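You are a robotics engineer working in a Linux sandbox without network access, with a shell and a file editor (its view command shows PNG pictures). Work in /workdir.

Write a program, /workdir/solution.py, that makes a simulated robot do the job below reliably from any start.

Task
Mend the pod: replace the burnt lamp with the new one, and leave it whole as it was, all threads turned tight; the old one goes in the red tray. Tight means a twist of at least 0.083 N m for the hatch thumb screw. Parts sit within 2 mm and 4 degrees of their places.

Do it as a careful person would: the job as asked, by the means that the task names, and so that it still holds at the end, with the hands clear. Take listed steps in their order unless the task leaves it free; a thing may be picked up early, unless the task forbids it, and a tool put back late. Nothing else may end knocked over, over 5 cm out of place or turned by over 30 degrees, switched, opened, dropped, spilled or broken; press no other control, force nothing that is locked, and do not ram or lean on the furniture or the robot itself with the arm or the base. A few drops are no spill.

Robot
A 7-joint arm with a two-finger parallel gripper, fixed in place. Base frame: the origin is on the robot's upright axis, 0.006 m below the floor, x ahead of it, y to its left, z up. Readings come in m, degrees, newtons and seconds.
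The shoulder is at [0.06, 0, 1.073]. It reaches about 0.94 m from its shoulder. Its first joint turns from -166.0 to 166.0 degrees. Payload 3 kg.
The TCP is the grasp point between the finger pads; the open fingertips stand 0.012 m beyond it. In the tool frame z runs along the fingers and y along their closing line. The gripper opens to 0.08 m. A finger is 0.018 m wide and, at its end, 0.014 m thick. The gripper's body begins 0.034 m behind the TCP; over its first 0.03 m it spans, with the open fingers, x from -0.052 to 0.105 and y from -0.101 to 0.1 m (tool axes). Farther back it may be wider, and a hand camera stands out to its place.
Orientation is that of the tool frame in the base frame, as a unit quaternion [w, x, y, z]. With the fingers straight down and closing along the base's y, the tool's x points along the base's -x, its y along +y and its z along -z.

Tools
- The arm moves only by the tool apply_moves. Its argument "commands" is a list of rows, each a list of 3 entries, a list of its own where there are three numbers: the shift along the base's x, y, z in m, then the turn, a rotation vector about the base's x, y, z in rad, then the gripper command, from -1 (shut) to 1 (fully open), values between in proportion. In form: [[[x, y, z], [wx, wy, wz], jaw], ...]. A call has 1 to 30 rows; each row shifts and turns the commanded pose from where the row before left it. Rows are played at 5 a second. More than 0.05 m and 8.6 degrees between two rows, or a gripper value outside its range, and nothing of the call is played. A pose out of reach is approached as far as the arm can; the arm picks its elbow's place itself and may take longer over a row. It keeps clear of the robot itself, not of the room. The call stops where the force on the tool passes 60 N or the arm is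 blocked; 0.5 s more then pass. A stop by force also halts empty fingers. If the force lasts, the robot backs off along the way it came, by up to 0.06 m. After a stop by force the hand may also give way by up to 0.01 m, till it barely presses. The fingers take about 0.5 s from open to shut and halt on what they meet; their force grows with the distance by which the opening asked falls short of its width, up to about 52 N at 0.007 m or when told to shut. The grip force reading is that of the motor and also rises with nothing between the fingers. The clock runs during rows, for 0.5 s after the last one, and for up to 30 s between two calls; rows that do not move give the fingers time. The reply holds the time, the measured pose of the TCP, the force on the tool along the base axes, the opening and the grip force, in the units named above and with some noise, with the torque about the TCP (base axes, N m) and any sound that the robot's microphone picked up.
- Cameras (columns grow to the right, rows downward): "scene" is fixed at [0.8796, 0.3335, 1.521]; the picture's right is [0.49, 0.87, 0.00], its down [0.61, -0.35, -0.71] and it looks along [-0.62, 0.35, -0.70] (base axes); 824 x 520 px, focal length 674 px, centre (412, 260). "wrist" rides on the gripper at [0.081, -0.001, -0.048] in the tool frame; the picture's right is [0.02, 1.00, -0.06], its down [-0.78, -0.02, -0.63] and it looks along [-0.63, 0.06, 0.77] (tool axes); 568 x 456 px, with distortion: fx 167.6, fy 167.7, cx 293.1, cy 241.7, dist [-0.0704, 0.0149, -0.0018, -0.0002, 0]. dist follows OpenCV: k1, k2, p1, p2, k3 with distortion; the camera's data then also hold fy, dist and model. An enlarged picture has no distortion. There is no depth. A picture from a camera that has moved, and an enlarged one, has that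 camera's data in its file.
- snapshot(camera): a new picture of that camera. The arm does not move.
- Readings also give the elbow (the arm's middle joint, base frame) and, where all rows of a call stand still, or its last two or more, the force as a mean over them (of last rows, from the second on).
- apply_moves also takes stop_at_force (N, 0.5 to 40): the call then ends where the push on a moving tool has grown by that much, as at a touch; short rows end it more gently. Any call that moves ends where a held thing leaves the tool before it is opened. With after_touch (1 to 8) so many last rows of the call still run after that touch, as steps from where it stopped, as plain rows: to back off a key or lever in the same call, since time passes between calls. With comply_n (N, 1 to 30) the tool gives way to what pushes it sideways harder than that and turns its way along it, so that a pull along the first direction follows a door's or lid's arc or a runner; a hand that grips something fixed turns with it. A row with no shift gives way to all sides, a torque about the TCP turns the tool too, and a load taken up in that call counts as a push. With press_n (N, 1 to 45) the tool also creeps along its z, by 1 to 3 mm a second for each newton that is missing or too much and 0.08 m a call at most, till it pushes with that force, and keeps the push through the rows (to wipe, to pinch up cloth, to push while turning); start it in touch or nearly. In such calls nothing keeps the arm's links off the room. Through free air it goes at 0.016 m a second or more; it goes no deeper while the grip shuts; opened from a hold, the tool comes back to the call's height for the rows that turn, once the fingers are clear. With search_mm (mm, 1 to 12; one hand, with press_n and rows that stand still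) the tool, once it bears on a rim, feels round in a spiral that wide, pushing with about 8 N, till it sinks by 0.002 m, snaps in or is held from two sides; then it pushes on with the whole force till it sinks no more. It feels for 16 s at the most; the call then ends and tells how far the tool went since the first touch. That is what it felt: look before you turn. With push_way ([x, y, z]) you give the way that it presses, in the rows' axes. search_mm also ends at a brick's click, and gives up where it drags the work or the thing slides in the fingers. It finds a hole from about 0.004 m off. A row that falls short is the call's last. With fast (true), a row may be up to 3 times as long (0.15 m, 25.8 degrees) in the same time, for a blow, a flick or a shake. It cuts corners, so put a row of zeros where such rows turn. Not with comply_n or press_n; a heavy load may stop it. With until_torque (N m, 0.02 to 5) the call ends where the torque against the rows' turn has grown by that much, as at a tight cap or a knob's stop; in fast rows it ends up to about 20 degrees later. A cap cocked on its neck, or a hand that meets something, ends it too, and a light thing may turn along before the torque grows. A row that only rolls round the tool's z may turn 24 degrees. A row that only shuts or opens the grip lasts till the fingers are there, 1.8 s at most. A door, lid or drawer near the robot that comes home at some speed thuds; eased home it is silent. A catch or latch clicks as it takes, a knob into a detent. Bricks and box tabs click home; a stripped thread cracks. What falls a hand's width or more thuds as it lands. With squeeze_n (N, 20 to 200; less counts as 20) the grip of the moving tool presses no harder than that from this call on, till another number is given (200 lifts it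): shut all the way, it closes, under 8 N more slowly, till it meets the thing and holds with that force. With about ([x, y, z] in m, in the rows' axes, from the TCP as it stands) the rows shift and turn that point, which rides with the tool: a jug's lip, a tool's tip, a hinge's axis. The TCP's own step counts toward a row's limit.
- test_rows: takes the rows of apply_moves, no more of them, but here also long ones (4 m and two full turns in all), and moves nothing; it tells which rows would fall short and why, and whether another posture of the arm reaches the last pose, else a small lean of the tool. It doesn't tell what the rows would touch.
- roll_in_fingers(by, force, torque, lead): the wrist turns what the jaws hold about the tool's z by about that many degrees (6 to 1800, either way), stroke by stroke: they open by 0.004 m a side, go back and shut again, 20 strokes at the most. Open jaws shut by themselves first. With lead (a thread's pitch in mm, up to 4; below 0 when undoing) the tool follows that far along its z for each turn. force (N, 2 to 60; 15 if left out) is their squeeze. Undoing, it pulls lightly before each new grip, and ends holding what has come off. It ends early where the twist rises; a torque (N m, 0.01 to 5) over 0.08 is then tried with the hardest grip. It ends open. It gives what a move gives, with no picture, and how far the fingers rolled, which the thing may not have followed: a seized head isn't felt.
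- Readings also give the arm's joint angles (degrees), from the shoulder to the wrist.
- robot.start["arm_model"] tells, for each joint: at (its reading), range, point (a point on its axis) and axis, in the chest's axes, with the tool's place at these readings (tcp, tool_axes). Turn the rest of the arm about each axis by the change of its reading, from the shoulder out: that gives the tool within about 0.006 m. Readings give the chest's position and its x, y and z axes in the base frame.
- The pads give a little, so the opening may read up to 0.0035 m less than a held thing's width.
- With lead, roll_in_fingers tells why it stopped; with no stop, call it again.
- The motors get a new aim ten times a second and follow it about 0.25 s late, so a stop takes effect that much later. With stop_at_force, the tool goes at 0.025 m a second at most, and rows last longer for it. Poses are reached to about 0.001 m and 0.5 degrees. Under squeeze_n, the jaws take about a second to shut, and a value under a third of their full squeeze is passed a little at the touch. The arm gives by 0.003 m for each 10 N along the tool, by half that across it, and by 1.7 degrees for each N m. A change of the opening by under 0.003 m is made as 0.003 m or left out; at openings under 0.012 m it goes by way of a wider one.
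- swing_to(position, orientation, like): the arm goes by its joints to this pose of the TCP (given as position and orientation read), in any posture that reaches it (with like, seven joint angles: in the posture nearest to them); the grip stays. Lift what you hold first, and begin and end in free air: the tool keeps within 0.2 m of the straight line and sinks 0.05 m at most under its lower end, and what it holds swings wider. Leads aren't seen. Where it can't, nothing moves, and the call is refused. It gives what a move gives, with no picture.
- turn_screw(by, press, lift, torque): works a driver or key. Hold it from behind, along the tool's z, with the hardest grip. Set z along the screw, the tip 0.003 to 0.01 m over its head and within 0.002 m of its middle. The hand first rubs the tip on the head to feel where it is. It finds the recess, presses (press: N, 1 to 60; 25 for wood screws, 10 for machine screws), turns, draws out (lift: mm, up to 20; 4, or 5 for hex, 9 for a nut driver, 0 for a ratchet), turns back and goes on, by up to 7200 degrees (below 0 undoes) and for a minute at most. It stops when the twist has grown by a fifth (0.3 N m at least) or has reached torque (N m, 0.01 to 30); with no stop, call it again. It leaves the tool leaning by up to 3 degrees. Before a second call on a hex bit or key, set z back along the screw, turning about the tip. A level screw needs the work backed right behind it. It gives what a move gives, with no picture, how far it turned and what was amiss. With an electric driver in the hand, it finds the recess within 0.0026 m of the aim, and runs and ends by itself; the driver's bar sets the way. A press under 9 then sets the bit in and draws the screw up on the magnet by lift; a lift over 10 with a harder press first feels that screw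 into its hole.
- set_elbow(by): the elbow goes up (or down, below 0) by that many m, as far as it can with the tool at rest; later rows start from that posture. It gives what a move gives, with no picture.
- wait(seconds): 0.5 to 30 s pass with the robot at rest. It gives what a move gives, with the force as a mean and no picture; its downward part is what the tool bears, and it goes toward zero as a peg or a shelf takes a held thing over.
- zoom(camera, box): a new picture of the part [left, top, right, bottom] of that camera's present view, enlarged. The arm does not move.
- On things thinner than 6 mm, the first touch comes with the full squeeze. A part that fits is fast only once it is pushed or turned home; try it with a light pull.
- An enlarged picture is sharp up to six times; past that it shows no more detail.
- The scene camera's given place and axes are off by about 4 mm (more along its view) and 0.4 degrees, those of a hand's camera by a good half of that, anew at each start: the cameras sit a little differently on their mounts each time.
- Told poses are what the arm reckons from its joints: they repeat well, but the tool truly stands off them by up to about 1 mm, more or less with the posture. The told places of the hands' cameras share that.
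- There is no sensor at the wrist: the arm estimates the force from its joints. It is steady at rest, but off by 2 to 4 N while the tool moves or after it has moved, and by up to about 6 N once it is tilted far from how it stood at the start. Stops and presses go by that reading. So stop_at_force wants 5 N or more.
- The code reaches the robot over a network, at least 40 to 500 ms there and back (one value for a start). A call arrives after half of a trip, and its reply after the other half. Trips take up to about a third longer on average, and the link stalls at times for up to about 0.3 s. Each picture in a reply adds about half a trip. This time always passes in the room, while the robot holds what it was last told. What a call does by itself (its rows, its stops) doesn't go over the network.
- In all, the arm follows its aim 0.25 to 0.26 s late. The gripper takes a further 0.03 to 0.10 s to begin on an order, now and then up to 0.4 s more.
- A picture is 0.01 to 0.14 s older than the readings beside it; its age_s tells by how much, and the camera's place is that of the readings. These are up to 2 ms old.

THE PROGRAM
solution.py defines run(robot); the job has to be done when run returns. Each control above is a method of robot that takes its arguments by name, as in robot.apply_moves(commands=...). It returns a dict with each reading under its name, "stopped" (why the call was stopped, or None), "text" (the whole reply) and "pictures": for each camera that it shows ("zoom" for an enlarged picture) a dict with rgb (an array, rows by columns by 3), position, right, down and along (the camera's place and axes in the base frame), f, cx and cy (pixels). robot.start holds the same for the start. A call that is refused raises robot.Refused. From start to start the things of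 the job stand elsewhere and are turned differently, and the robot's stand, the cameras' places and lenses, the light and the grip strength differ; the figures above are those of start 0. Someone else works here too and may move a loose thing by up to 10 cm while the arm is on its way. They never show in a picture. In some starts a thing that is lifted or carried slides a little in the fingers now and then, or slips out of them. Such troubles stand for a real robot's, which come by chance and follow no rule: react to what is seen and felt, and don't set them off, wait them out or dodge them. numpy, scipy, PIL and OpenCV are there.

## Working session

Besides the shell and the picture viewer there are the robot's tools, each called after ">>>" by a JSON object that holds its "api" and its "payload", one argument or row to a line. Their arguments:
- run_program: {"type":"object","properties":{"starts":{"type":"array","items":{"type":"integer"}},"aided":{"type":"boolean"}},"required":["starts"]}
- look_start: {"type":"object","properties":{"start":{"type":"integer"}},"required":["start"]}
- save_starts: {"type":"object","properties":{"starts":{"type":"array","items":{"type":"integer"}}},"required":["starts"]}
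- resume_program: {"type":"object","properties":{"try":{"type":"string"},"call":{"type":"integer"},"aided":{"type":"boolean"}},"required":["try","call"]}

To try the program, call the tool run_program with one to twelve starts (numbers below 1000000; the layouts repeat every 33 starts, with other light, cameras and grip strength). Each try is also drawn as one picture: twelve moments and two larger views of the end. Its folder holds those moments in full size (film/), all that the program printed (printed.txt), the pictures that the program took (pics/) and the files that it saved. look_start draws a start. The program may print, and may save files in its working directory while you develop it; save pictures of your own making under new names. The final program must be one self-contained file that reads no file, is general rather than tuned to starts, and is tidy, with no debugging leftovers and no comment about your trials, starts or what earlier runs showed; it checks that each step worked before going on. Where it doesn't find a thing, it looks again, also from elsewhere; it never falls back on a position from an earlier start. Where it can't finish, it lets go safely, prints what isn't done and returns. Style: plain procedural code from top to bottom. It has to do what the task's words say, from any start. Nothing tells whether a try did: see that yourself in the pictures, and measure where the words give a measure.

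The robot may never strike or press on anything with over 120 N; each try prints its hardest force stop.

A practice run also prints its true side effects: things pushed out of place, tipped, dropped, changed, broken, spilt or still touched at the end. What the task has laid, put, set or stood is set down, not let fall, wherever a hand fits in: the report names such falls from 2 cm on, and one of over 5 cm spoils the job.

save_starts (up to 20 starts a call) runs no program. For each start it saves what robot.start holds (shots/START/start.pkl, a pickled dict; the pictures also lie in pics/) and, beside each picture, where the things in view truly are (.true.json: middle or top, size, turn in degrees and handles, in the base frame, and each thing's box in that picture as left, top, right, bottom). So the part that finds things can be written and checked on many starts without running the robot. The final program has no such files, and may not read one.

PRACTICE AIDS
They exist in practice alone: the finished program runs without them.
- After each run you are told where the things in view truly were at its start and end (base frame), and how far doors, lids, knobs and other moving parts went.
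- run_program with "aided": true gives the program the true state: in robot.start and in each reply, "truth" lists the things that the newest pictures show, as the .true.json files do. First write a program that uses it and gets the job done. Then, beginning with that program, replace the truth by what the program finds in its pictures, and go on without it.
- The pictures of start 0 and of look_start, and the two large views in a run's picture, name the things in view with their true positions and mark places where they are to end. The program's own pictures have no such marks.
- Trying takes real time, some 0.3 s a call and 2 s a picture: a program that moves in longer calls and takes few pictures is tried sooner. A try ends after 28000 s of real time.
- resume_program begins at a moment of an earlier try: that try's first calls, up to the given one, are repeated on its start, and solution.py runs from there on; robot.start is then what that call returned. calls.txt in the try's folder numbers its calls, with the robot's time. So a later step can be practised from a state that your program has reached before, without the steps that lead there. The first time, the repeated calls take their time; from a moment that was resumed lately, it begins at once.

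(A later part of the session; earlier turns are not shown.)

```bash
cd /workdir && cat src/5_steps.py; cat dev/build.py
```

```text
# ------------------------------------------------------- taking and leaving

def grip(T, opening, width):
    """Goes in along the fingers to the pose and shuts them; True where they then hold a thing of that width."""
    open_to(opening)
    settle(T @ pose((0, 0, -0.015)))
    if not feel(T) or apart(hand(), T) < 2.5 * MM or not feel(T, force=8):
        shut()
        if holds(width):
            return True
        open_to(opening)
    move(T @ pose((0, 0, -0.03)), 0.01)
    return False


def let_go():
    open_to(max(0.026, JOB["reading"]["width"] + 0.01))
    move(JOB["aim"] @ pose((0, 0, -0.025)), 0.01)


def in_hand(held, parts, width, radius):
    """Measures a held thing whose pose in the tool frame is about that; gives it anew, or None."""
    if held is None or not holds(width):
        return None
    view = close_up((hand() @ held)[:3, 3], radius)
    T, share = fit([view], hand() @ held, parts, IN_FINGERS)
    if share < 0.65:
        guesses = [hand() @ pose(shift, turn((0, pitch, 0))) @ held
                   for shift in corners((-6, 0, 6), [0], (0, 4)) for pitch in (-0.15, 0, 0.15)]
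        T, share = max((fit([view], T, parts, IN_FINGERS) for T in guesses), key=lambda result: result[1])
    return inverse(hand()) @ T if share > 0.45 else None


def set_down(goal):
    """Lowers what is held till it rests, at about the goal or under it, and lets go."""
    move(raised(goal, 0.012), 0.01)
    for _ in range(3):
        if not feel(raised(goal, -0.012), 1 * MM, 6) or hand()[2, 3] < goal[2, 3] + 3 * MM:
            break
    move(raised(JOB["aim"], 0.5 * MM))
    let_go()


# ---------------------------------------------------------- the thumb screw

def reach_screw(yaw=0):
    """Looks at the screw and puts the open fingers round its head; gives its height over home, or None."""
    open_to(0.028)
    height = see_screw(JOB["view"]) if see_pod(HANDLE) else None
    if height is None:
        return None
    T = leaned(fingers_down(on(JOB["pod"], SCREW_TOP)[:3, 3] + (height + 3 * MM) * UP,
                            yaw_of(JOB["pod"]) + np.radians(yaw)))
    settle(raised(T, 0.016))
    return None if feel(T, 2 * MM) and feel(T, force=8) else height


def roll(by, **options):
    """Runs the screw in or out between the fingers; gives why that stopped early."""
    reading = call("roll_in_fingers", by=float(by), lead=float(np.sign(by) * THREAD_PITCH / MM), **options)
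    JOB["aim"] = hand()
    JOB["jaw"] = -1.0 if reading["width"] < 0.018 else reading["width"] / 0.04 - 1
    return reading["stopped"] or ""


def twist(way, force):
    """Gives the screw a quarter turn in or out with the hardest grip, pressing the pod down; True where it held fast.

    It holds fast where the wrist feels it twice, or where it drags the pod round on the board.
    """
    shut()
    press(force)
    before, stops, dragged = JOB["pod"], 0, False
    for _ in range(6):
        if dragged or not holds(SCREW_WIDTH):
            break
        arc = [JOB["aim"] @ pose(rotation=turn(way * np.radians(2.5 * k) * UP)) for k in range(1, 7)]
        stops += not follow(arc, press_n=force, until_torque=0.25)
        follow_pod(HANDLE)
        dragged = -way * turn_between(before, JOB["pod"])[2] > np.radians(3)
    press(1)
    let_go()
    return dragged or stops >= 2


def undo_screw():
    for force in (8, 18, 30):
        if reach_screw(-45) is not None and not twist(-1, force):
            break
    for _ in range(9):
        if reach_screw() is not None and "come off" in roll(-1800, force=30):
            feel(raised(JOB["aim"], -3 * MM), 0.7 * MM, 5)
            let_go()
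            return True
    return False


def tighten_screw():
    """Runs the screw home, then twists it till it holds fast."""
    for _ in range(10):
        height = reach_screw()
        if height is None:
            continue
        if "torque" in roll(min(1800, 360 * (max(height, 0) / THREAD_PITCH + 1)), force=20, torque=0.1):
            height = reach_screw(45)
            if height is not None and twist(1, 8):
                return height < 0.8 * MM
    return False


# ---------------------------------------------------------------- the hatch

def lift_hatch(hatch):
    """Takes the hatch by its handle and lifts it clear; gives its pose in the tool frame, or None."""
    travel(pulled_in(fingers_down(np.r_[hatch[:2, 3], max(hatch[2, 3], JOB["pod"][2, 3]) + 0.04], yaw_of(hatch))))
    hatch, share = fit([close_up(hatch[:3, 3], 0.075)], hatch, HATCH, SLIDES)
    T = leaned(on(hatch, (-8 * MM, 0, 14.4 * MM)) @ fingers_down((0, 0, 0), 0))
    if share < 0.45 or not grip(T, 0.026, HANDLE_WIDTH):
        return None
    held = inverse(hand()) @ hatch
    if move(raised(JOB["aim"], 0.012), 1.5 * MM):
        move(raised(JOB["aim"], 0.02), 4 * MM)
    held = in_hand(held, HATCH, HANDLE_WIDTH, 0.075)
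    if held is None:
        set_down(T) if holds(HANDLE_WIDTH) else let_go()
    return held


def take_hatch_off():
    """Stands the hatch, with the loose screw in its hole, on the board beside the pod."""
    hatch = JOB["pod"]
    for _ in range(5):
        spot = free_spot(59, 25, 39 * MM, [(5, -76, 0), (5, 76, 0)])
        hatch = find_hatch(hatch) if see_pod([]) else None
        if spot is None or hatch is None:
            return False
        held = lift_hatch(hatch)
        if held is None:
            continue
        place = on(spot, HATCH_DEPTH * UP)
        travel(raised(place, 0.02) @ inverse(held), 0.055)
        hatch = hand() @ held
        if holds(HANDLE_WIDTH):
            now = in_hand(held, HATCH, HANDLE_WIDTH, 0.075)
            set_down(place @ inverse(held if now is None else now))
            hatch = place
        else:
            let_go()
        hatch = find_hatch(hatch)
        if hatch is None:
            return False
        if hatch[2, 3] < JOB["pod"][2, 3] - 0.03:
            JOB["hatch"] = hatch
            return True
    return False


def lower_hatch(held):
    """Tucks the hatch into the bay, nose end first; True where it came down to its seat."""
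    nose = np.array([56.5 * MM, 0, -HATCH_DEPTH]) * JOB["size"]
    way = [leaned(JOB["pod"] @ pose((x * MM, 0, z * MM * JOB["size"]))
                  @ swung(np.eye(4), nose, (0, np.radians(pitch), 0)) @ inverse(held))
           for x, z, pitch in ((-2, 24, 3.5), (-2, 12.5, 3.5), (1.6, 12.5, 3.5), (1.2, 10, 0), (0.6, 8, 0), (0.6, -3, 0))]
    settle(way[0])
    for T in way[1:]:
        if feel(T, 0.8 * MM, 8):
            break
    return holds(HANDLE_WIDTH) and (hand() @ held)[2, 3] < JOB["pod"][2, 3] + 1.5 * MM


def put_hatch_back():
    hatch = JOB.pop("hatch")
    for _ in range(7):
        hatch = find_hatch(hatch) if see_pod([]) else None
        if hatch is None:
            return False
        if apart(hatch, JOB["pod"]) < 1.8 * MM and length(turn_between(hatch, JOB["pod"])) < np.radians(2):
            return True
        held = lift_hatch(hatch)
        if held is None:
            continue
        for _ in range(3):
            travel(leaned(raised(JOB["pod"], 0.035) @ inverse(held)))
            hatch = hand() @ held
            if not holds(HANDLE_WIDTH) or not (follow_pod([]) or see_pod([])):
                break
            now = in_hand(held, HATCH, HANDLE_WIDTH, 0.075)
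            held = held if now is None else now
            if lower_hatch(held):
                break
        let_go()
    return False


# ---------------------------------------------------------------- the lamps

def pry_lamp_out():
    """Levers the burnt lamp off its blade, as a straight pull would lift the pod; gives its pose in the tool frame."""
    if not see_pod(POST, -30):
        return None
    seat = on(JOB["pod"], SEAT)
    lamp, share = fit([close_up(seat[:3, 3], 0.04)], seat, BURNT_IN_BAY, SLIDES)
    if share < 0.5 or not grip(leaned(fingers_down(lamp[:3, 3] + 19 * MM * UP, yaw_of(seat))), 0.026, LAMP_WIDTH):
        return None
    held = inverse(hand()) @ lamp
    JOB["heard"] = ""
    heel, start = on(lamp, (-16 * MM, 0, 0))[:3, 3], JOB["aim"]
    for degrees in range(2, 27, 2):
        if "pop" not in JOB["heard"] and holds(LAMP_WIDTH):
            follow([swung(start, heel, -np.radians(degrees - k) * seat[:3, 1]) for k in (1, 0)])
    if move(raised(JOB["aim"], 0.008), 2 * MM):
        move(raised(start, 0.03), 5 * MM)
    if not holds(LAMP_WIDTH):
        let_go()
        return None
    return held


def pick_lamp(lamp, burnt):
    """Takes up a loose lamp; gives its pose in the tool frame, or None."""
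    plan = lamp_grip(lamp)
    if plan is None:
        return None
    T, width = plan
    travel(T @ pose((0, 0, -0.035)))
    now, share = fit([close_up(lamp[:3, 3], 0.04)], lamp, lamp_parts(lamp[:3, 3], burnt), SLIDES)
    T = now @ inverse(lamp) @ T
    if share < 0.4 or not grip(T, width * JOB["size"] + 8 * MM, width):
        return None
    if (T[:3, 0] + 0.1 * T[:3, 1]) @ now[:3, 0] < 0:
        now = now @ level_pose((0, 0, 0), np.pi)
    held = inverse(hand()) @ now
    move(T @ pose((0, 0, -0.025)), 6 * MM)
    if not holds(width):
        let_go()
        return None
    return held


def in_tray(lamp):
    return (np.abs((inverse(JOB["tray"]) @ on(lamp, LAMP_MIDDLE))[:3, 3]) < np.r_[JOB["tray sides"] - 8 * MM, 8 * MM]).all()


def lay_in_tray(held):
    points = obstacles()
    points = points[length(points - JOB["tray"][:3, 3]) > 0.06]
    options = [leaned(fingers_down(JOB["tray"][:3, 3] + 11 * MM * UP, yaw)) for yaw in np.radians(np.arange(0, 360, 10))]
    goal = max((T for T in options if wrist_allows(T)), key=lambda T: min(0.02, gap_to(hand_boxes(0.03), T, points))
               - 0.002 * length(turn_between(T, JOB["aim"])))
    travel(raised(goal, 0.07))
    if JOB["reading"]["width"] < 4 * MM:
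        let_go()
    elif see_tray(snapshot("wrist")) or find_tray():
        goal[:2, 3] = JOB["tray"][:2, 3]
        travel(leaned(raised(goal, 0.03)), 0)
        set_down(leaned(goal))


def scrap_burnt_lamp():
    if not find_tray():
        return False
    held = pry_lamp_out()
    for _ in range(6):
        if held is not None:
            lay_in_tray(held)
        lamp = find_lamp(hand()[:3, 3], True)
        if lamp is None:
            return False
        see_tray(snapshot("wrist"))
        if in_tray(lamp):
            return True
        held = pry_lamp_out() if apart(lamp, on(JOB["pod"], SEAT)) < 2.5 * MM else pick_lamp(lamp, True)
    return False


def move_lamp_aside(held, spot):
    """Sets a lamp down upright on a free spot, where it can be taken square across its width."""
    goal = spot @ inverse(held)
    goal = swung(goal, spot[:3, 3], (yaw_of(spot) - yaw_of(goal)) * UP)
    set_down(goal) if travel(raised(goal, 0.03)) else let_go()


def push_home():
    JOB["heard"] = ""
    for force in (10, 20, 30, 38, 45):
        if "snap" not in JOB["heard"]:
            press(force)
    press(1)


def plug_lamp_in(held):
    held = pose(held[:3, 3] * [1, 0, 1]) @ fingers_down((0, 0, 0), 0)
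    if travel(pulled_in(over_pod(-35, 0, 60))) and see_pod(POST + placed(SOCKET, SEAT), -35):
        seat = on(JOB["pod"], SEAT)
        for height in (0.016, 0.009):
            now = in_hand(held, NEW_LAMP, LAMP_WIDTH, 0.03)
            held = held if now is None else now
            if holds(LAMP_WIDTH):
                settle(leaned(raised(seat, height) @ inverse(held)))
        if holds(LAMP_WIDTH):
            feel(leaned(seat @ inverse(held)), 1 * MM)
        if holds(LAMP_WIDTH):
            push_home()
    let_go()


def fit_new_lamp():
    near = carry(JOB["pod"], (0.2, -0.05, 0))
    for _ in range(10):
        lamp = find_lamp(near, False)
        if lamp is None:
            return False
        near = lamp[:3, 3]
        if in_bay(near) and see_pod(POST, -30) and apart(lamp, on(JOB["pod"], SEAT)) < 1.5 * MM and tilt_of(lamp) < 3:
            return True
        plan = lamp_grip(lamp)
        if plan is None:
            return False
        square = plan[1] == LAMP_WIDTH and (inverse(plan[0]) @ lamp)[2, 2] < -np.cos(np.radians(4))
        spot = None if square else free_spot(25, 25, 19 * MM, [(x, -105, -90 * (abs(x) < 150)) for x in (-180, -130, 130, 180)])
        held = pick_lamp(lamp, False)
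        if held is not None:
            plug_lamp_in(held) if spot is None else move_lamp_aside(held, spot)
            near = hand()[:3, 3]
    return False


# ------------------------------------------------------------------ the job

def run(robot):
    JOB.clear()
    JOB.update(robot=robot, reading=robot.start, heard="", jaw=1.0, size=1.0, mount=np.eye(4),
               clutter=np.zeros((0, 3)))
    JOB["shoulder"] = np.add(robot.start["chest position"], robot.start["arm_model"]["point"][1])
    JOB["aim"] = hand()
    JOB["lens"] = snapshot("wrist")
    steps = [("find the pod", survey),
             ("undo the thumb screw", undo_screw),
             ("take the hatch off", take_hatch_off),
             ("put the burnt lamp in the red tray", scrap_burnt_lamp),
             ("fit the new lamp", fit_new_lamp),
             ("put the hatch back", put_hatch_back),
             ("tighten the thumb screw", tighten_screw)]
    for number, (_, step) in enumerate(steps):
        if not step():
            print("Not done:", "; ".join(name for name, _ in steps[number:]))
            break
    move(pulled_in(raised(JOB["aim"], 0.1)))
import sys,glob,re,pickle
import numpy as np
src=''.join(open(f).read() for f in sorted(glob.glob('/workdir/src/[0-9]*.py')))
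if len(sys.argv)>1 and sys.argv[1]=='clean':
    open('/workdir/solution.py','w').write(src); sys.exit()
names=re.findall(r'^def (\w+)',''.join(open(f).read() for f in sorted(glob.glob('/workdir/src/[4-9]*.py'))),re.M)
steps="survey undo_screw take_hatch_off scrap_burnt_lamp fit_new_lamp put_hatch_back tighten_screw".split()
skip=set(open('/workdir/dev/skip.txt').read().split())
quiet=[n for n in "see_screw see_tray lamp_grip leaflet_points in_tray".split() if n in names]+['search']
loud=[n for n in names if n not in skip and n not in steps and n not in quiet]
res=b''; extra=''
if len(sys.argv)>2:
    J=pickle.load(open(sys.argv[1],'rb'))
    for k,v in J.items():
        if isinstance(v,dict) and 'log' in v: v['log']=np.zeros(v['log'].shape[:2]+(0,),np.float32)
    res=pickle.dumps(J); extra='\n'+open(sys.argv[2]).read()
open('/workdir/solution.py','w').write(src+'\n_LOUD=%r\n_QUIET=%r\n_SAVE=True\n_RESUME=%r\n'%(loud,quiet,res)+open('/workdir/dev/debug.py').read()+extra)
```

```bash
cd /workdir && cat dev/debug.py dev/ev.py dev/tw.py dev/lg; cat dev/skip.txt; ls runs | tail -20; cat dev/off.py
```

```text
# ======================= development wrapper =======================
import pickle as _pk, time as _tm, traceback as _tb
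from PIL import Image as _Im
_D = {"n": 0, "k": 0, "truth": {}, "log": open("log.txt", "w"), "depth": 0}
def _log(*a):
    print("  " * _D["depth"], *a, file=_D["log"], flush=True)
def _fmt(x):
    if isinstance(x, np.ndarray) and x.shape == (4, 4):
        e = Rotation.from_matrix(x[:3, :3] @ (np.diag([1., -1, -1]) if x[2, 2] < 0 else np.eye(3))).as_euler("ZYX", degrees=True)
        return "[%.1f %.1f %.1f|%.1f %.1f %.1f]" % (*(x[:3, 3] * 1000), *e)
    if isinstance(x, (tuple, list)) and len(x) < 7: return "(" + " ".join(_fmt(y) for y in x) + ")"
    if isinstance(x, (float, np.floating)): return "%.4f" % x
    if isinstance(x, np.ndarray): return str(np.round(x, 4).tolist()) if x.size < 5 else "arr%s" % (x.shape,)
    if isinstance(x, (dict, list)): return "."
    return str(x)
class _Proxy:
    def __init__(s, r): s.r = r; s.start = r.start; s.Refused = r.Refused
    def __getattr__(s, name):
        def f(**k):
            r = getattr(s.r, name)(**k); _D["n"] += 1
            if "position" in r:
                w, x, y, z = r["orientation"]; T = pose(r["position"], Rotation.from_quat([x, y, z, w]).as_matrix())
                ex = [l[:70] for l in r["text"].split("\n") if l.split(":")[0] not in ("time","position","orientation","ft_force","torque","width","grip_force","joint angles","elbow","chest position","chest axes","mean force","stops so far","joints allow a turn about the tool's z of")]
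                _log("#%d %s%s t%.0f" % (_D["n"], name[:4], {a: (len(b) if a == "commands" else b) for a, b in k.items()}.values().__repr__()[12:-1], r["time"]), "pod" + _fmt(inverse(JOB["pod"]) @ T) if "pod" in JOB else _fmt(T), "F", r["ft_force"], "T", r["torque"], "w%.1f" % (r["width"] * 1000), ex or "")
            t = r.get("truth")
            for th in (t["things"] if isinstance(t, dict) else t or []):
                if "centre" not in th or "duster" in th["name"]: continue
                v = (th["centre"], th.get("yaw"), th.get("tilt"), th.get("foot_top_z"))
                if _D["truth"].get(th["name"]) != v:
                    _D["truth"][th["name"]] = v; _log("      TRUE", th["name"], *v)
            return r
        return f
def _wrap(name, quiet=False):
    g = globals()[name]
    def f(*a, **k):
        if name in _STEPS:
            _pk.dump({k: v for k, v in JOB.items() if k not in ("robot", "view")}, open("job_%d_%s.pkl" % (_D["n"], name), "wb")) if _SAVE else None
        if not quiet: _log(">", name, "#%d" % _D["n"]); _D["depth"] += 1
        r = g(*a, **k)
        if not quiet: _D["depth"] -= 1
        _log("<", name, _fmt(r[:2] if name == "search" else r))
        return r
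    globals()[name] = f
_fit = fit
def fit(views, T, parts, freedom, *a, **k):
    T2, share = _fit(views, T, parts, freedom, *a, **k)
    _D["k"] += 1
    who = [f.name for f in _tb.extract_stack()[:-1] if not f.name.startswith("<")][-1]
    _log("fit%d" % _D["k"], who, "%.2f" % share, _fmt(T2), "d", _fmt(inverse(T) @ T2), ("size %.4f mount %s" % (JOB["size"], _fmt(JOB["mount"]))) if k.get("calibrate") else "")
    _D.setdefault("fits", []).append(dict(k=_D["k"], views=[{a: b for a, b in v.items() if a != "log"} for v in views], T0=T, T=T2, parts=parts, freedom=freedom, share=share, size=JOB["size"], mount=JOB["mount"], args=a, who=who))
    return T2, share
_view_of = view_of
def view_of(p, h):
    v = _view_of(p, h); v["call"] = _D["n"]
    _D.setdefault("views", {})[_D["n"]] = dict({a: b for a, b in v.items() if a != "log"}, job={k: JOB[k] for k in JOB if k not in ("robot", "view", "lens", "reading")}, truth=dict(_D["truth"]), stack=[f.name for f in _tb.extract_stack() if f.name != "f"])
    return v
_STEPS = "survey undo_screw take_hatch_off scrap_burnt_lamp fit_new_lamp put_hatch_back tighten_screw".split()
for _n in _STEPS + _LOUD: _wrap(_n)
for _n in _QUIET: _wrap(_n, True)
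_run = run
def run(robot):
    t = _tm.process_time()
    try:
        if _RESUME:
            JOB.update(_pk.loads(_RESUME)); JOB["robot"] = _Proxy(robot); _after()
        else:
            _run(_Proxy(robot))
    except Exception:
        _log(_tb.format_exc()); print(_tb.format_exc()[-400:])
    _pk.dump((_D.get("fits"), _D.get("views")), open("fits.pkl", "wb"))
    print("calls", _D["n"], "sim %.0f" % JOB["reading"]["time"], "cpu %.0f" % (_tm.process_time() - t))
import sys,glob,re
for pat in sys.argv[1:]:
  for d in sorted(glob.glob('/workdir/runs/'+pat),key=lambda p:(p.split('_start')[0],int(p.split('start')[-1]))):
    try: L=open(d+'/log.txt').read().split('\n')
    except Exception: continue
    out=[]; stack=[]; last=''; lastpose=''; n=''; cnt={}
    for l in L:
        s=re.sub(' +',' ',l.strip())
        if s.startswith('> '): stack.append(s.split()[1]); cnt[stack[-1]]=cnt.get(stack[-1],0)+1
        elif s.startswith('< '):
            name=s.split()[1]
            if stack and stack[-1]==name: stack.pop()
            res=s.split(' ',2)[2]
            if (res in('False','None') or res.startswith('(None')) and name not in('set_down','see_block','lay_in_tray','push_home','plug_lamp_in','move_lamp_aside','twist','turn_lamp_up','shift_lamp'): out.append('%s %s=%s'%(n,name,res[:5]))
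            if name=='lower_hatch': out.append('low'+lastpose.split('|')[0][3:]+']')
            if name=='twist': out.append('tw'+res[0])
            if name=='see_screw' and stack[:1]==['tighten_screw'] and res!='None': out.append('h%.1f'%(float(res)*1000))
        elif s.startswith('#'):
            n=s.split()[0]; m=re.search(r'pod\[.*?\]',s); lastpose=m.group(0) if m else ''
            if 'left the tool' in s: out.append('\n    SLIP %s %s %s\n   '%(n,'/'.join(stack),lastpose))
            elif 'heard' in s:
                h=re.search(r"heard: ([^']*)",s).group(1); out.append(h if h in('pop','snap') else '%s HEARD %s(%s)'%(n,h,stack[-1]))
            if 'stopped' in s and not re.search('left the tool|changed by as much|twist at the wrist|come off|torque',s): out.append('%s STOP %s %s'%(n,stack[-1],s[s.index('stopped'):][:70]))
            if 'changed by as much' in s and stack[-1] in('grip','reach_screw'): out.append('%s touch(%s)'%(n,stack[-1]))
            if 'reach' in s.split('w',1)[-1] and 'out of reach' in s: out.append('%s REACH(%s)'%(n,stack[-1] if stack else ''))
        elif 'Error' in s: out.append(s)
    print(d.split('/')[-1],' '.join(out),'|',' '.join('%s%d'%(k,cnt[k]) for k,v in dict(pick_lamp=1,lift_hatch=2,pry_lamp_out=1,plug_lamp_in=1,find_lamp=3).items() if cnt.get(k,v)!=v),'|',open(d+'/printed.txt').read().strip().replace('\n',' / ')[:200])
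import sys,glob,re
for pat in sys.argv[1:]:
  for d in sorted(glob.glob('/workdir/runs/'+pat),key=lambda p:(p.split('_start')[0],int(p.split('start')[-1]))):
    L=[re.sub(' +',' ',l.strip()) for l in open(d+'/log.txt')]
    sc=pod=None; out=[]; on=False; pend=None; base=None; undo=0; tw=False
    for s in L+['#']:
        m=re.match(r'TRUE hatch thumb screw \[.*?\] (\S+)',s)
        if m: sc=float(m.group(1))
        m=re.match(r'TRUE pod hatch \[.*?\] (\S+)',s)
        if m: pod=float(m.group(1))
        if s.startswith('> tighten'): on=True
        if s.startswith('> twist'): tw=True
        if s.startswith('< twist'): tw=False
        if s.startswith('#'):
            if pend:
                if base is None: base=sc-pod; p0=pod
                out.append('%s%d%s'%(pend[0],-((sc-pod-base+180)%360-180),pend[1])+('(p%d)'%(p0-pod) if abs(p0-pod)>1.5 else '')); pend=None
            if tw and not on and 'torque grew' in s: undo+=1
            if on and ' roll' in s and 'twist at the' in s: pend=('| R','')
            elif on and tw and re.search(r'appl\[\d+, (\d+, )?0\.\d+\]',s): pend=('','*' if 'torque grew' in s else '')
    print(d.split('/')[-1],'undo stops',undo,' '.join(out))
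#!/bin/bash
# lg run from_regex [to_regex] [filter-out regex]
awk -v a="$2" -v b="${3:-NEVERMATCH}" '$0~a{p=1} p{print} p&&$0~b{exit}' /workdir/runs/$1/log.txt | sed 's/  */ /g; s/, / /g; s/stopped in row \([0-9]*\): the force on the tool changed.*aske/TOUCH\1/; s/ -\?0\.0 -\?0\.0\]/]/g' | grep -v -E "${4:-NEVERMATCH}" | cut -c1-200
on over_pod board_height grounds lookouts chroma off_wood behind_pod filled obstacles gap_to run press roll overview two_views patches in_bay behind_leaflet lamp_patches let_go follow_pod
 lamp_parts clutter_points018_start15
019_start0
020_start0
021_start0
022_start0
022_start1
022_start15
022_start3
023_start10
023_start11
023_start12
023_start13
023_start2
023_start30
023_start4
023_start5
023_start6
023_start7
023_start8
023_start9
import glob,pickle,json,time,sys
from PIL import Image
for f in sorted(glob.glob('/workdir/src/[0-9]*.py')): exec(compile(open(f).read(),f,'exec'))
np.set_printoptions(precision=4,suppress=True,linewidth=200)
JOB.update(size=1.0,mount=np.eye(4),reading={'width':0.08})
_h=[np.eye(4)]
def hand(): return _h[0]
def V(c,H=None,w=0.08):
    if 'tcp' in c: H=pose(c['tcp'],c['R']); w=c['width']
    _h[0]=H; JOB['reading']['width']=w
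    v=view_of(c,H is not None); v['rgb']=c['rgb']; return v
def L(f): return pickle.load(open('/workdir/runs/'+f+'.pkl','rb'))
def start(n):
    s=pickle.load(open(f'/workdir/shots/{n}/start.pkl','rb')); w,x,y,z=s['orientation']
    t={}
    for k in ('scene','wrist'):
        for th in json.load(open(f'/workdir/shots/{n}/pics/000_{k}.true.json'))['things']: t[th['name']]=th
    return V(s['pictures']['scene']),V(s['pictures']['wrist'],pose(s['position'],Rotation.from_quat([x,y,z,w]).as_matrix())),t
STARTS=sorted(int(p.split('/')[-1]) for p in glob.glob('/workdir/shots/*'))
def draw(view,T,parts,im=None):
    if im is None: im=np.clip(np.exp(view['log'])-12,0,255).astype(np.uint8)
    c=edges(view,T,parts,0.0007)
    if c:
        S,N,Q,ok,sc=c; uv=pixels(view,carry(T,S)); e=np.abs(((uv-Q)*N).sum(1))
        for p,o,d,s in zip(uv,ok,e,sc): cv2.circle(im,(int(round(p[0])),int(round(p[1]))),1,(0,255,0) if o and d<max(1,.00035*s) else (255,0,255),-1)
    return im
def tile(ims,cols,out='c',w=None):
    if w: ims=[cv2.resize(i,(w,int(i.shape[0]*w/i.shape[1])),interpolation=cv2.INTER_AREA) for i in ims]
    h=max(i.shape[0] for i in ims); w=max(i.shape[1] for i in ims); W=np.zeros((h*((len(ims)+cols-1)//cols),w*cols,3),np.uint8)
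    for n,i in enumerate(ims): W[n//cols*h:n//cols*h+i.shape[0],n%cols*w:n%cols*w+i.shape[1]]=i
    Image.fromarray(W).save('/workdir/pics/'+out+'.png')
import os
_ord={}
def rundir(r): return sorted(glob.glob(f'/workdir/runs/{r}'))[-1]
def loadview(d,v):
    if d not in _ord: _ord[d]=dict(zip(sorted(pickle.load(open(d+'/fits.pkl','rb'))[1])[::-1],sorted(glob.glob(d+'/pics/*.png'),key=lambda p:int(p.split('/')[-1].split('_')[0]))[::-1]))
    f=_ord[d][v['call']]; v=dict(v)
    v['rgb']=np.array(Image.open(f).convert('RGB')); v['log']=np.log(cv2.GaussianBlur(v['rgb'].astype(np.float32),(0,0),0.8)+12); return v
def fits(r,sel=None):
    d=rundir(r); F,W=pickle.load(open(d+'/fits.pkl','rb')); out=[]
    for f in F:
        if sel is None or f['k'] in sel or f['who'] in sel:
            f['views']=[loadview(d,v) for v in f['views']]; f['run']=d.split('/')[-1]; out.append(f)
    return out
def getview(r,n):
    d=rundir(r); F,W=pickle.load(open(d+'/fits.pkl','rb')); v=loadview(d,W[n]); JOB.update(v['job']); return v
def use(f): JOB.update(size=f['size'],mount=f['mount'])
def fmt(x):
    e = Rotation.from_matrix(x[:3, :3] @ (np.diag([1., -1, -1]) if x[2, 2] < 0 else np.eye(3))).as_euler("ZYX", degrees=True)
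    return "[%.1f %.1f %.1f|%.1f %.1f %.1f]" % (*(x[:3, 3] * 1000), *e)
def label(im,s): cv2.putText(im,s,(4,16),0,0.55,(0,0,0),3); cv2.putText(im,s,(4,16),0,0.55,(255,255,0),1); return im
```

```bash
cd /workdir && python dev/ev.py '023*'; python dev/tw.py '023*'
```

```text
023_start4 twF pop snap low[-7.4 -0.2 14.4] h4.2 h1.9 h0.3 h0.5 twT |  | calls 293 sim 822 cpu 16
023_start5 twF pop snap low[-8.6 -0.3 14.5] h5.5 h3.0 h0.6 h0.3 twT |  | calls 289 sim 722 cpu 16
023_start6 twF pop snap low[-7.5 0.4 14.0] h5.1 h2.6 h0.3 h0.2 twT |  | calls 299 sim 748 cpu 16
023_start7 twF pop snap low[-6.3 0.7 13.2] h4.7 h2.3 h0.1 twT |  | calls 278 sim 748 cpu 15
023_start8 twF pop #149 pick_lamp=None snap #190 STOP push_home stopped in row 2: the force on the tool passed its limit at 63 N (the  low[-6.9 0.5 13.1] h4.1 h1.7 h0.0 twT | pick_lamp2 find_lamp4 | calls 285 sim 741 cpu 17
023_start9 twF pop snap low[-7.1 -0.3 13.6] h4.4 h2.2 h0.3 twT |  | calls 274 sim 652 cpu 15
023_start10 twF pop snap low[-7.4 -0.1 14.4] h5.3 h3.2 h0.9 h0.2 twF h0.3 h0.5 twF h0.1 h0.1 twF h0.3 h0.3 twF h0.3 h0.3 twF h0.0 h0.3 twF h0.1 h0.1 twF h0.3 h0.4 twF #535 tighten_screw=False |  | Not done: tighten the thumb screw / calls 536 sim 1131 cpu 22
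023_start11 twF #70 REACH(free_spot) #72 REACH(see_pod) #74 REACH(measure_hatch) #76 REACH(measure_hatch) #78 REACH(lift_hatch) #81 REACH(grip) #88 grip=False #88 lift_hatch=None #95 REACH(measure_hatch) #97 REACH(lift_hatch) #100 REACH(grip) #108 grip=False #108 lift_hatch=None #109 REACH(free_spot) #111 REACH(see_pod) #113 REACH(measure_hatch) #115 REACH(measure_hatch) #117 REACH(lift_hatch) #120 REACH(grip) #129 REACH(grip) #129 grip=False #129 lift_hatch=None #130 REACH(free_spot) #132 REACH(see_pod) #134 REACH(measure_hatch) #136 REACH(measure_hatch) #138 REACH(lift_hatch) #141 REACH(grip) #150 grip=False #150 lift_hatch=None #157 REACH(measure_hatch) #159 REACH(lift_hatch) #162 REACH(grip) #171 grip=False #171 lift_hatch=None #171 take_hatch_off=False #172 REACH() | lift_hatch5 | Not done: take the hatch off; put the burnt lamp in the red tray; fit the new lamp; put the hatch back; tighten the thumb screw / calls 172 sim 456 cpu 12
023_start13 twF pop snap low[-6.9 0.9 14.7] h5.3 h2.8 h0.2 h0.2 twT |  | calls 297 sim 758 cpu 16
023_start30 twF pop snap low[-8.4 0.1 14.5] h5.3 h2.8 h0.4 twF h0.4 h0.4 twF h0.2 h0.3 twF h0.4 h0.5 twF h0.5 h0.3 twT |  | calls 417 sim 927 cpu 19
023_start2 undo stops 0 
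023_start4 undo stops 0 | R0 14 16* 17* 23* 23* 24*
023_start5 undo stops 1 | R0 14 20* 22* 22* 23* 23*
023_start6 undo stops 1 | R0 14 23* 25* 26* 26* 27*
023_start7 undo stops 0 | R0 2* 8* 9* 11* 16* 18*
023_start8 undo stops 0 | R0 10* 13* 28 30* 30* 31*
023_start9 undo stops 0 | R0 9* 20* 33 34* 35* 35*
023_start10 undo stops 0 | R0 10 11 13 14 15 16* | R18 20 21 23 24 25 27 | R27 29 29 30 32 32 33 | R33 34 35 35 36 37 38 | R38 39* 39 40 41 41 42 | R41 42 43 43 44 45 45 | R45 45 46 47 47 48 49 | R48 49 50 50 51 51 52
023_start11 undo stops 0 
023_start12 undo stops 0 
023_start13 undo stops 0 | R0 14 16 18* 20* 20* 26
023_start30 undo stops 0 | R0 2 12 13 18 22 22* | R23 23 25 26 27 31 32 | R32 32 33* 34 34 34 34 | R34 36 36 37 37 37* 38 | R38 38 39 40 40* 41* 41
```

```bash
cd /workdir && dev/lg 023_start10 '> tighten_screw' 'NEVER' 'fit[0-9]|see_pod' | head -90
```

```text
 > tighten_screw #230
 > reach_screw #230
 #231 appl[2] t489 pod[-23.0 -19.4 50.2|40.0 0.4 -0.1] F [-0.8 0.6 -0.1] T [0.07 -0.17 0.02] w26.5 
 #232 appl[10] t492 pod[0.1 0.1 45.0|-0.2 0.6 0.1] F [-1.4 0.3 0.1] T [0.03 -0.13 -0.04] w26.5 
 < see_screw 0.0053
 #234 appl[4] t493 pod[36.9 -0.1 35.6|-0.1 0.5 0.0] F [-1.6 1.1 -0.4] T [0.0 -0.19 0.01] w26.5 
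 #235 appl[3] t494 pod[37.1 -0.1 34.6|-0.1 0.5 0.1] F [-1.5 1.2 -0.1] T [0.02 -0.19 0.01] w26.5 
 #236 appl[3] t495 pod[36.9 0.1 35.7|-0.1 -0.2 0.1] F [-1.4 1.1 0.1] T [0.08 -0.15 0.02] w26.5 
 #237 appl[9 6] t498 pod[37.2 -0.3 19.5|-0.1 -0.2 0.1] F [-0.8 0.2 1.2] T [0.02 -0.12 0.01] w26.5 
 < reach_screw 0.0053
 #238 roll[1800.0 0.8 20 0.1] t558 pod[37.8 -1.1 17.6|118.4 -0.0 -0.3] F [-0.8 0.5 0.5] T [-0.03 -0.1 0.03] w24.3 ['fingers rolled: 1140.0' 'strokes: 7']
 TRUE new lamp [0.364 0.625 0.805] 2.0 0 [0.798 0.811]
 TRUE hatch thumb screw [0.416 0.627 0.824] 34.0 0 [0.813 0.836]
 > reach_screw #238
 #239 appl[2] t559 pod[37.8 -1.1 17.6|118.4 -0.0 -0.3] F [-0.9 0.6 0.4] T [-0.05 -0.11 0.03] w28.3 
 #240 appl[30] t566 pod[6.6 1.0 50.0|-36.5 -0.2 0.3] F [-0.8 1.5 0.1] T [-0.06 -0.1 0.06] w28.3 
 #241 appl[8] t568 pod[0.9 1.2 45.0|0.0 0.0 -0.1] F [-0.9 0.7 0.6] T [0.03 -0.24 0.08] w28.3 
 < see_screw 0.0032
 #243 appl[4] t570 pod[38.1 0.0 32.8|-0.0 0.0 -0.2] F [-1.6 0.4 1.1] T [0.0 -0.21 -0.03] w28.3 
 #244 appl[3] t571 pod[37.2 0.6 32.8|0.1 0.0 -0.1] F [-1.6 0.4 1.2] T [0.03 -0.21 -0.04] w28.3 
 #245 appl[3] t572 pod[37.2 0.6 32.9|0.1 0.0 -0.1] F [-1.8 0.4 1.2] T [0.03 -0.22 -0.05] w28.3 
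 #246 appl[3] t573 pod[37.2 0.7 33.8|0.1 0.0 -0.1] F [-1.5 0.3 0.8] T [0.06 -0.22 -0.03] w28.3 
 #247 appl[3] t574 pod[37.2 0.7 33.8|0.1 0.0 -0.1] F [-1.5 0.2 0.8] T [0.07 -0.23 -0.04] w28.3 
 #248 appl[9 6] t577 pod[37.1 0.5 17.1|0.1 0.0 -0.1] F [-1.6 -0.5 2.5] T [0.13 -0.12 0.0] w28.3 
 < reach_screw 0.0032
 #249 roll[1800.0 0.8 20 0.1] t637 pod[36.4 -1.0 13.7|119.4 -0.3 -0.2] F [-0.5 0.5 0.3] T [0.0 -0.1 -0.06] w24.4 ['fingers rolled: 1140.0' 'strokes: 7']
 TRUE pod hatch [0.379 0.625 0.815] 2.0 0 [0.796 0.834]
 TRUE new lamp [0.364 0.624 0.805] 2.0 0 [0.798 0.811]
 TRUE hatch thumb screw [0.416 0.626 0.822] -23.0 0 [0.81 0.833]
 TRUE engine pod [0.374 0.625 0.785] 2.0 0 [0.749 0.821]
 > reach_screw #249
 #250 appl[2] t638 pod[36.4 -1.0 13.7|119.4 -0.3 -0.2] F [-0.5 0.4 0.2] T [0.0 -0.1 -0.07] w28.4 
 #251 appl[30] t644 pod[5.1 0.1 50.1|-36.4 -0.3 -0.2] F [-0.4 0.7 -0.2] T [-0.02 0.01 -0.01] w28.4 
 #252 appl[8] t646 pod[-0.0 0.9 45.1|-0.0] F [0.2 -0.3 0.7] T [0.07 0.07 0.01] w28.4 
 < see_screw 0.0009
 #254 appl[4] t648 pod[36.7 0.4 31.1|0.3] F [-0.4 -0.6 -1.4] T [0.13 -0.12 0.02] w28.4 
 #255 appl[3] t649 pod[36.6 0.5 31.2|-0.3] F [-0.3 -0.8 -0.8] T [0.13 -0.12 0.01] w28.4 
 #256 appl[3] t650 pod[36.6 0.4 31.1|-0.3] F [-0.3 -0.9 -0.9] T [0.14 -0.12 0.02] w28.4 
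 #257 appl[3] t652 pod[36.6 0.4 31.1|0.1] F [-0.5 -0.5 -0.6] T [0.11 -0.12 0.0] w28.4 
 #258 appl[3] t653 pod[37.3 -0.2 31.1|0.1] F [-0.5 -0.6 -0.2] T [0.15 -0.09 0.03] w28.4 
 #259 appl[9 6] t655 pod[37.0 -0.1 15.1|0.1 0.0 -0.1] F [-1.0 -0.1 0.8] T [0.2 -0.13 0.08] w28.4 
 < reach_screw 0.0009
 #260 roll[776.4626722418961 0.8 20 0.1] t679 pod[36.7 -0.4 14.7|-90.3] F [-1.7 0.9 0.8] T [0.0 -0.24 0.0] w24.4 ['fingers rolled: 244.0' 'strokes: 4' 'stopped: the twist at the wrist rose to the torq
 TRUE hatch thumb screw [0.415 0.627 0.821] 85.0 0 [0.81 0.833]
 > reach_screw #260
 #261 appl[2] t680 pod[36.7 -0.4 14.7|-90.3] F [-1.7 1.0 0.8] T [-0.02 -0.24 0.0] w28.4 
 #262 appl[18] t684 pod[0.3 -0.2 44.9|-0.2 0.0 -0.2] F [-1.2 -0.1 1.5] T [0.04 -0.11 -0.05] w28.4 
 < see_screw 0.0002
 #264 appl[9] t687 pod[37.1 -0.6 30.0|44.9 0.2 0.1] F [-1.7 0.1 -0.2] T [0.02 -0.2 0.09] w28.4 
 #265 appl[3] t688 pod[37.1 -0.5 30.1|44.8 0.2 0.1] F [-1.7 0.1 -0.3] T [0.04 -0.2 0.09] w28.4 
 #266 appl[3] t689 pod[36.8 0.8 30.7|45.2 -0.2 0.1] F [-1.3 -0.2 0.1] T [0.05 -0.19 -0.01] w28.4 
 #267 appl[3] t690 pod[36.8 0.8 30.7|45.2 -0.2 0.1] F [-1.3 -0.3 0.0] T [0.06 -0.18 0.0] w28.4 
 #268 appl[3] t692 pod[36.5 -0.2 30.0|45.2 -0.2 0.1] F [-1.7 -0.1 0.5] T [0.02 -0.23 0.0] w28.4 
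 #269 appl[8 6] t694 pod[36.7 -0.1 14.3|44.8 -0.2 -0.2] F [-1.3 0.8 0.2] T [0.04 -0.12 0.02] w28.4 
 < reach_screw 0.0002
 > twist #269
 #270 appl[2 20] t695 pod[36.9 -0.3 14.3|44.8 -0.2 -0.2] F [-0.9 0.1 0.3] T [0.11 -0.08 0.03] w14.4 
 TRUE pod hatch [0.379 0.625 0.815] 3.0 0 [0.796 0.834]
 TRUE engine pod [0.374 0.625 0.785] 3.0 0 [0.749 0.821]
 TRUE engine pod board [0.379 0.628 0.751] -6.0 0 [0.74 0.762]
 #271 appl[2 200] t696 pod[36.9 -0.3 14.3|44.8 -0.2 -0.2] F [-1.2 0.2 0.3] T [0.11 -0.07 0.04] w14.1 
 #272 appl[6 8] t698 pod[36.9 -0.2 14.3|44.8 -0.1 -0.3] F [-2.2 -2.6 7.4] T [-0.01 -0.07 0.04] w14.1 
 TRUE burnt lamp [0.166 0.712 0.759] 10.0 0 [0.753 0.765]
 #273 appl[6 8 0.25] t700 pod[37.2 -0.2 14.1|30.2 -0.2 -0.1] F [-3.0 -3.5 9.7] T [0.17 -0.1 0.15] w13.9 
 TRUE pod hatch [0.379 0.626 0.815] 2.0 0 [0.796 0.834]
 TRUE hatch thumb screw [0.415 0.627 0.821] 75.0 0 [0.81 0.833]
 TRUE red tray [0.167 0.711 0.757] -157.0 0 [0.749 0.766]
 #275 appl[6 8 0.25] t702 pod[37.6 0.1 13.4|14.9 -0.1 -0.2] F [0.3 -0.4 5.2] T [0.04 -0.2 0.2] w14.0 
 TRUE hatch thumb screw [0.415 0.627 0.821] 74.0 0 [0.81 0.833]
 #277 appl[6 8 0.25] t704 pod[37.4 0.1 12.8|0.2 -0.5 -0.0] F [-0.9 -1.7 6.9] T [0.18 -0.2 0.12] w13.9 
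 TRUE hatch thumb screw [0.415 0.627 0.821] 72.0 0 [0.81 0.833]
 #279 appl[6 8 0.25] t706 pod[38.4 -0.4 12.0|-14.7 -0.3 -0.3] F [-1.1 -4.1 7.7] T [0.17 -0.08 0.09] w14.1 
 TRUE new lamp [0.364 0.625 0.805] 2.0 0 [0.798 0.811]
 TRUE hatch thumb screw [0.415 0.627 0.821] 71.0 0 [0.81 0.833]
 #281 appl[6 8 0.25] t709 pod[37.0 -0.4 11.6|-29.9 -0.5 0.2] F [-1.6 -4.4 7.5] T [0.05 -0.16 -0.03] w14.1 
 TRUE new lamp [0.364 0.625 0.805] 3.0 0 [0.798 0.811]
 TRUE hatch thumb screw [0.415 0.627 0.821] 70.0 0 [0.81 0.833]
 #283 appl[6 8 0.25] t711 pod[37.6 -0.4 11.2|-39.9 -0.2 0.2] F [-0.4 0.4 0.3] T [0.01 -0.15 -0.02] w14.1 ['stopped in row 5: the torque grew by the amount asked; the commanded p']
 TRUE hatch thumb screw [0.415 0.627 0.821] 69.0 0 [0.81 0.833]
 #285 appl[6 1] t713 pod[37.4 -0.4 11.2|-39.7 -0.2 0.2] F [-0.5 0.0 0.5] T [0.0 -0.08 0.05] w14.1 
 #286 appl[2] t714 pod[37.4 -0.4 11.2|-39.7 -0.2 0.2] F [-0.9 0.2 0.3] T [0.05 -0.18 0.0] w26.1 
 #287 appl[4] t716 pod[36.7 -0.1 36.0|-39.7 -0.2 0.2] F [0.0 0.7 -1.2] T [-0.02 -0.08 -0.03] w26.1 
 < twist False
 > reach_screw #287
 #288 appl[2] t716 pod[36.7 -0.1 35.9|-39.7 -0.2 0.2] F [0.1 0.7 -1.3] T [-0.02 -0.08 -0.03] w29.1 
 #289 appl[10] t719 pod[-0.2 0.4 44.3|0.2 0.1 0.3] F [-1.3 0.6 0.4] T [0.02 -0.13 0.0] w29.1 
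 < see_screw 0.0003
 #291 appl[4] t721 pod[36.4 0.6 30.1|0.2 0.1 0.3] F [-1.0 0.1 0.8] T [0.09 -0.05 0.06] w29.1 
 #292 appl[3] t722 pod[37.2 0.2 29.9|-0.1 -0.1 0.1] F [-1.5 0.5 0.8] T [0.02 -0.1 0.03] w29.1 
 #293 appl[3] t723 pod[37.2 0.2 29.9|-0.1 -0.1 0.1] F [-1.6 0.6 0.8] T [0.0 -0.11 0.04] w29.1 
```

```bash
cd /workdir && ls runs/023_start10; tail -5 runs/023_start10/calls.txt; grep -n "roll" runs/023_start10/calls.txt | head -20; dev/lg 023_start11 '> undo_screw' '> take_hatch' 'fit[0-9]|see_pod' | tail -50
```

```text
calls.txt
film
film.png
fits.pkl
job_103_scrap_burnt_lamp.pkl
job_142_fit_new_lamp.pkl
job_189_put_hatch_back.pkl
job_19_undo_screw.pkl
job_1_survey.pkl
job_230_tighten_screw.pkl
job_69_take_hatch_off.pkl
log.txt
pics
printed.txt
solution.py
532 1124.7 s zoom
533 1126.5 s apply_moves
534 1127.7 s apply_moves
535 1129.1 s apply_moves
536 1130.8 s apply_moves
56:56 155.7 s roll_in_fingers
66:66 228.0 s roll_in_fingers
238:238 558.4 s roll_in_fingers
249:249 636.8 s roll_in_fingers
260:260 679.1 s roll_in_fingers
297:297 747.5 s roll_in_fingers
331:331 806.8 s roll_in_fingers
365:365 861.5 s roll_in_fingers
402:402 919.0 s roll_in_fingers
439:439 978.2 s roll_in_fingers
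476:476 1039.8 s roll_in_fingers
508:508 1093.3 s roll_in_fingers
 TRUE hatch thumb screw [0.411 0.514 0.832] -129.0 0 [0.82 0.843]
 TRUE engine pod board [0.362 0.512 0.758] -46.0 0 [0.747 0.77]
 #36 appl[6 8 0.25] t68 pod[37.2 -0.0 15.5|-0.1 0.0 0.1] F [-0.7 -1.8 6.6] T [-0.22 0.31 -0.12] w14.4 
 TRUE hatch thumb screw [0.411 0.514 0.832] -114.0 0 [0.82 0.843]
 #38 appl[6 8 0.25] t70 pod[37.3 -0.2 15.5|15.2 0.0 0.1] F [0.5 -2.7 7.0] T [-0.13 0.25 -0.03] w14.4 
 TRUE hatch thumb screw [0.411 0.514 0.832] -99.0 0 [0.82 0.843]
 #40 appl[6 8 0.25] t72 pod[37.3 -0.2 15.6|30.4 0.0 0.1] F [0.2 -2.0 6.4] T [-0.22 0.25 0.01] w14.4 
 TRUE hatch thumb screw [0.411 0.514 0.832] -84.0 0 [0.82 0.844]
 #42 appl[6 8 0.25] t75 pod[37.3 -0.1 15.6|45.1 -0.1 0.1] F [-1.9 -3.2 8.7] T [-0.1 0.15 -0.09] w14.4 
 TRUE hatch thumb screw [0.411 0.514 0.832] -69.0 0 [0.82 0.844]
 #44 appl[6 1] t77 pod[37.4 -0.2 15.6|45.1 -0.1 0.1] F [-0.1 0.1 2.0] T [-0.04 0.04 -0.07] w14.4 
 #45 appl[2] t79 pod[37.6 0.1 16.7|45.1 -0.1 0.1] F [-0.4 -0.6 1.8] T [0.0 0.06 -0.03] w25.5 
 #46 appl[4] t80 pod[37.7 0.1 41.5|45.1 -0.1 0.1] F [-0.1 -0.3 0.0] T [-0.02 0.09 0.02] w25.5 
 < twist False
 > reach_screw #46
 #47 appl[2] t82 pod[37.6 0.1 41.4|45.1 -0.1 0.1] F [-0.1 -0.2 0.0] T [-0.03 0.11 0.02] w28.5 
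 #48 appl[11] t84 pod[0.6 0.3 45.9|-0.1 0.4 -0.1] F [0.1 0.2 0.2] T [0.01 0.11 -0.08] w28.5 
 < see_screw 0.0009
 #50 appl[5] t87 pod[38.2 -0.0 32.7|-0.1 0.4 -0.1] F [0.5 0.1 0.8] T [-0.1 0.11 -0.09] w28.5 
 #51 appl[3] t88 pod[37.7 0.4 31.8|-0.1 -0.0 -0.1] F [0.3 0.7 2.0] T [-0.16 0.09 -0.06] w28.5 
 #52 appl[3] t90 pod[37.7 0.4 31.8|-0.1 -0.0 -0.1] F [0.3 0.6 2.1] T [-0.14 0.09 -0.06] w28.5 
 #53 appl[3] t91 pod[37.7 0.4 31.8|-0.1 -0.0 -0.1] F [0.3 0.7 2.1] T [-0.15 0.09 -0.06] w28.5 
 #54 appl[3] t92 pod[38.5 -0.4 31.1|0.4 -0.0 -0.1] F [0.0 0.8 2.0] T [-0.19 0.04 -0.06] w28.5 
 #55 appl[8 6] t95 pod[38.1 -0.7 15.3|0.4 -0.0 -0.1] F [0.6 1.2 2.8] T [-0.09 0.11 -0.05] w28.5 
 < reach_screw 0.0009
 #56 roll[-1800.0 -0.8 30] t169 pod[37.7 -0.6 17.8|130.4 0.2 0.1] F [-0.6 1.5 0.2] T [-0.12 0.07 -0.04] w24.7 ['fingers rolled: -1030.0' 'strokes: 7']
 TRUE pod hatch [0.38 0.536 0.825] -37.0 0 [0.805 0.844]
 TRUE hatch thumb screw [0.411 0.513 0.834] -118.0 0 [0.822 0.846]
 TRUE engine pod [0.376 0.539 0.794] -37.0 0 [0.756 0.831]
 > reach_screw #56
 #57 appl[2] t170 pod[37.7 -0.6 17.8|130.4 0.2 0.1] F [-0.6 1.5 0.2] T [-0.13 0.07 -0.03] w27.7 
 #58 appl[23] t176 pod[-0.7 -0.0 45.3|-0.0 0.0 0.1] F [0.6 0.2 0.4] T [0.1 0.18 0.0] w27.7 
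 < see_screw 0.0032
 #60 appl[4] t178 pod[36.9 -0.5 33.9|0.1 0.0 0.1] F [1.3 -0.2 -1.5] T [-0.03 0.29 0.02] w27.7 
 #61 appl[3] t179 pod[37.8 0.4 33.8|-0.1 0.0 0.1] F [1.3 -0.5 -1.7] T [0.01 0.25 0.03] w27.7 
 #62 appl[3] t180 pod[37.8 0.4 33.8|-0.1 0.0 0.1] F [1.2 -0.4 -1.6] T [0.0 0.25 0.03] w27.7 
 #63 appl[3] t182 pod[37.7 0.4 33.8|0.1 0.0 0.1] F [1.2 -0.4 -1.6] T [-0.01 0.25 0.03] w27.7 
 #64 appl[3] t183 pod[37.4 -0.5 33.7|0.1 0.0 0.1] F [1.6 -0.7 -1.9] T [-0.04 0.26 -0.05] w27.7 
 #65 appl[8 6] t186 pod[37.0 -0.4 17.6|-0.1 -0.4 -0.4] F [1.5 0.3 -1.4] T [-0.01 0.26 -0.03] w27.7 
 < reach_screw 0.0032
 #66 roll[-1800.0 -0.8 30] t220 pod[37.9 -0.1 24.2|140.0 0.2 -0.1] F [1.1 0.5 -0.4] T [-0.27 0.24 -0.12] w14.8 ['fingers rolled: -500.0' 'strokes: 4' 'stopped: it has come off its thread and is still 
 TRUE hatch thumb screw [0.411 0.513 0.84] 22.0 0 [0.828 0.852]
 TRUE engine pod board [0.362 0.511 0.758] -46.0 0 [0.747 0.77]
 #67 appl[5 5] t222 pod[37.8 -0.2 21.5|140.0 0.2 -0.1] F [1.3 -0.1 -0.1] T [-0.24 0.34 -0.06] w14.8 
 TRUE hatch thumb screw [0.411 0.513 0.838] 22.0 0 [0.826 0.849]
 #68 appl[2] t223 pod[37.9 -0.2 21.6|140.0 0.2 -0.1] F [1.4] T [-0.25 0.35 -0.06] w25.8 
 TRUE hatch thumb screw [0.411 0.513 0.835] 22.0 0 [0.823 0.847]
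 #69 appl[4] t225 pod[37.6 -0.1 46.4|140.0 0.2 -0.1] F [0.0 1.5 -0.6] T [-0.23 0.19 -0.05] w25.8 
 < undo_screw True
 > take_hatch_off #69
```

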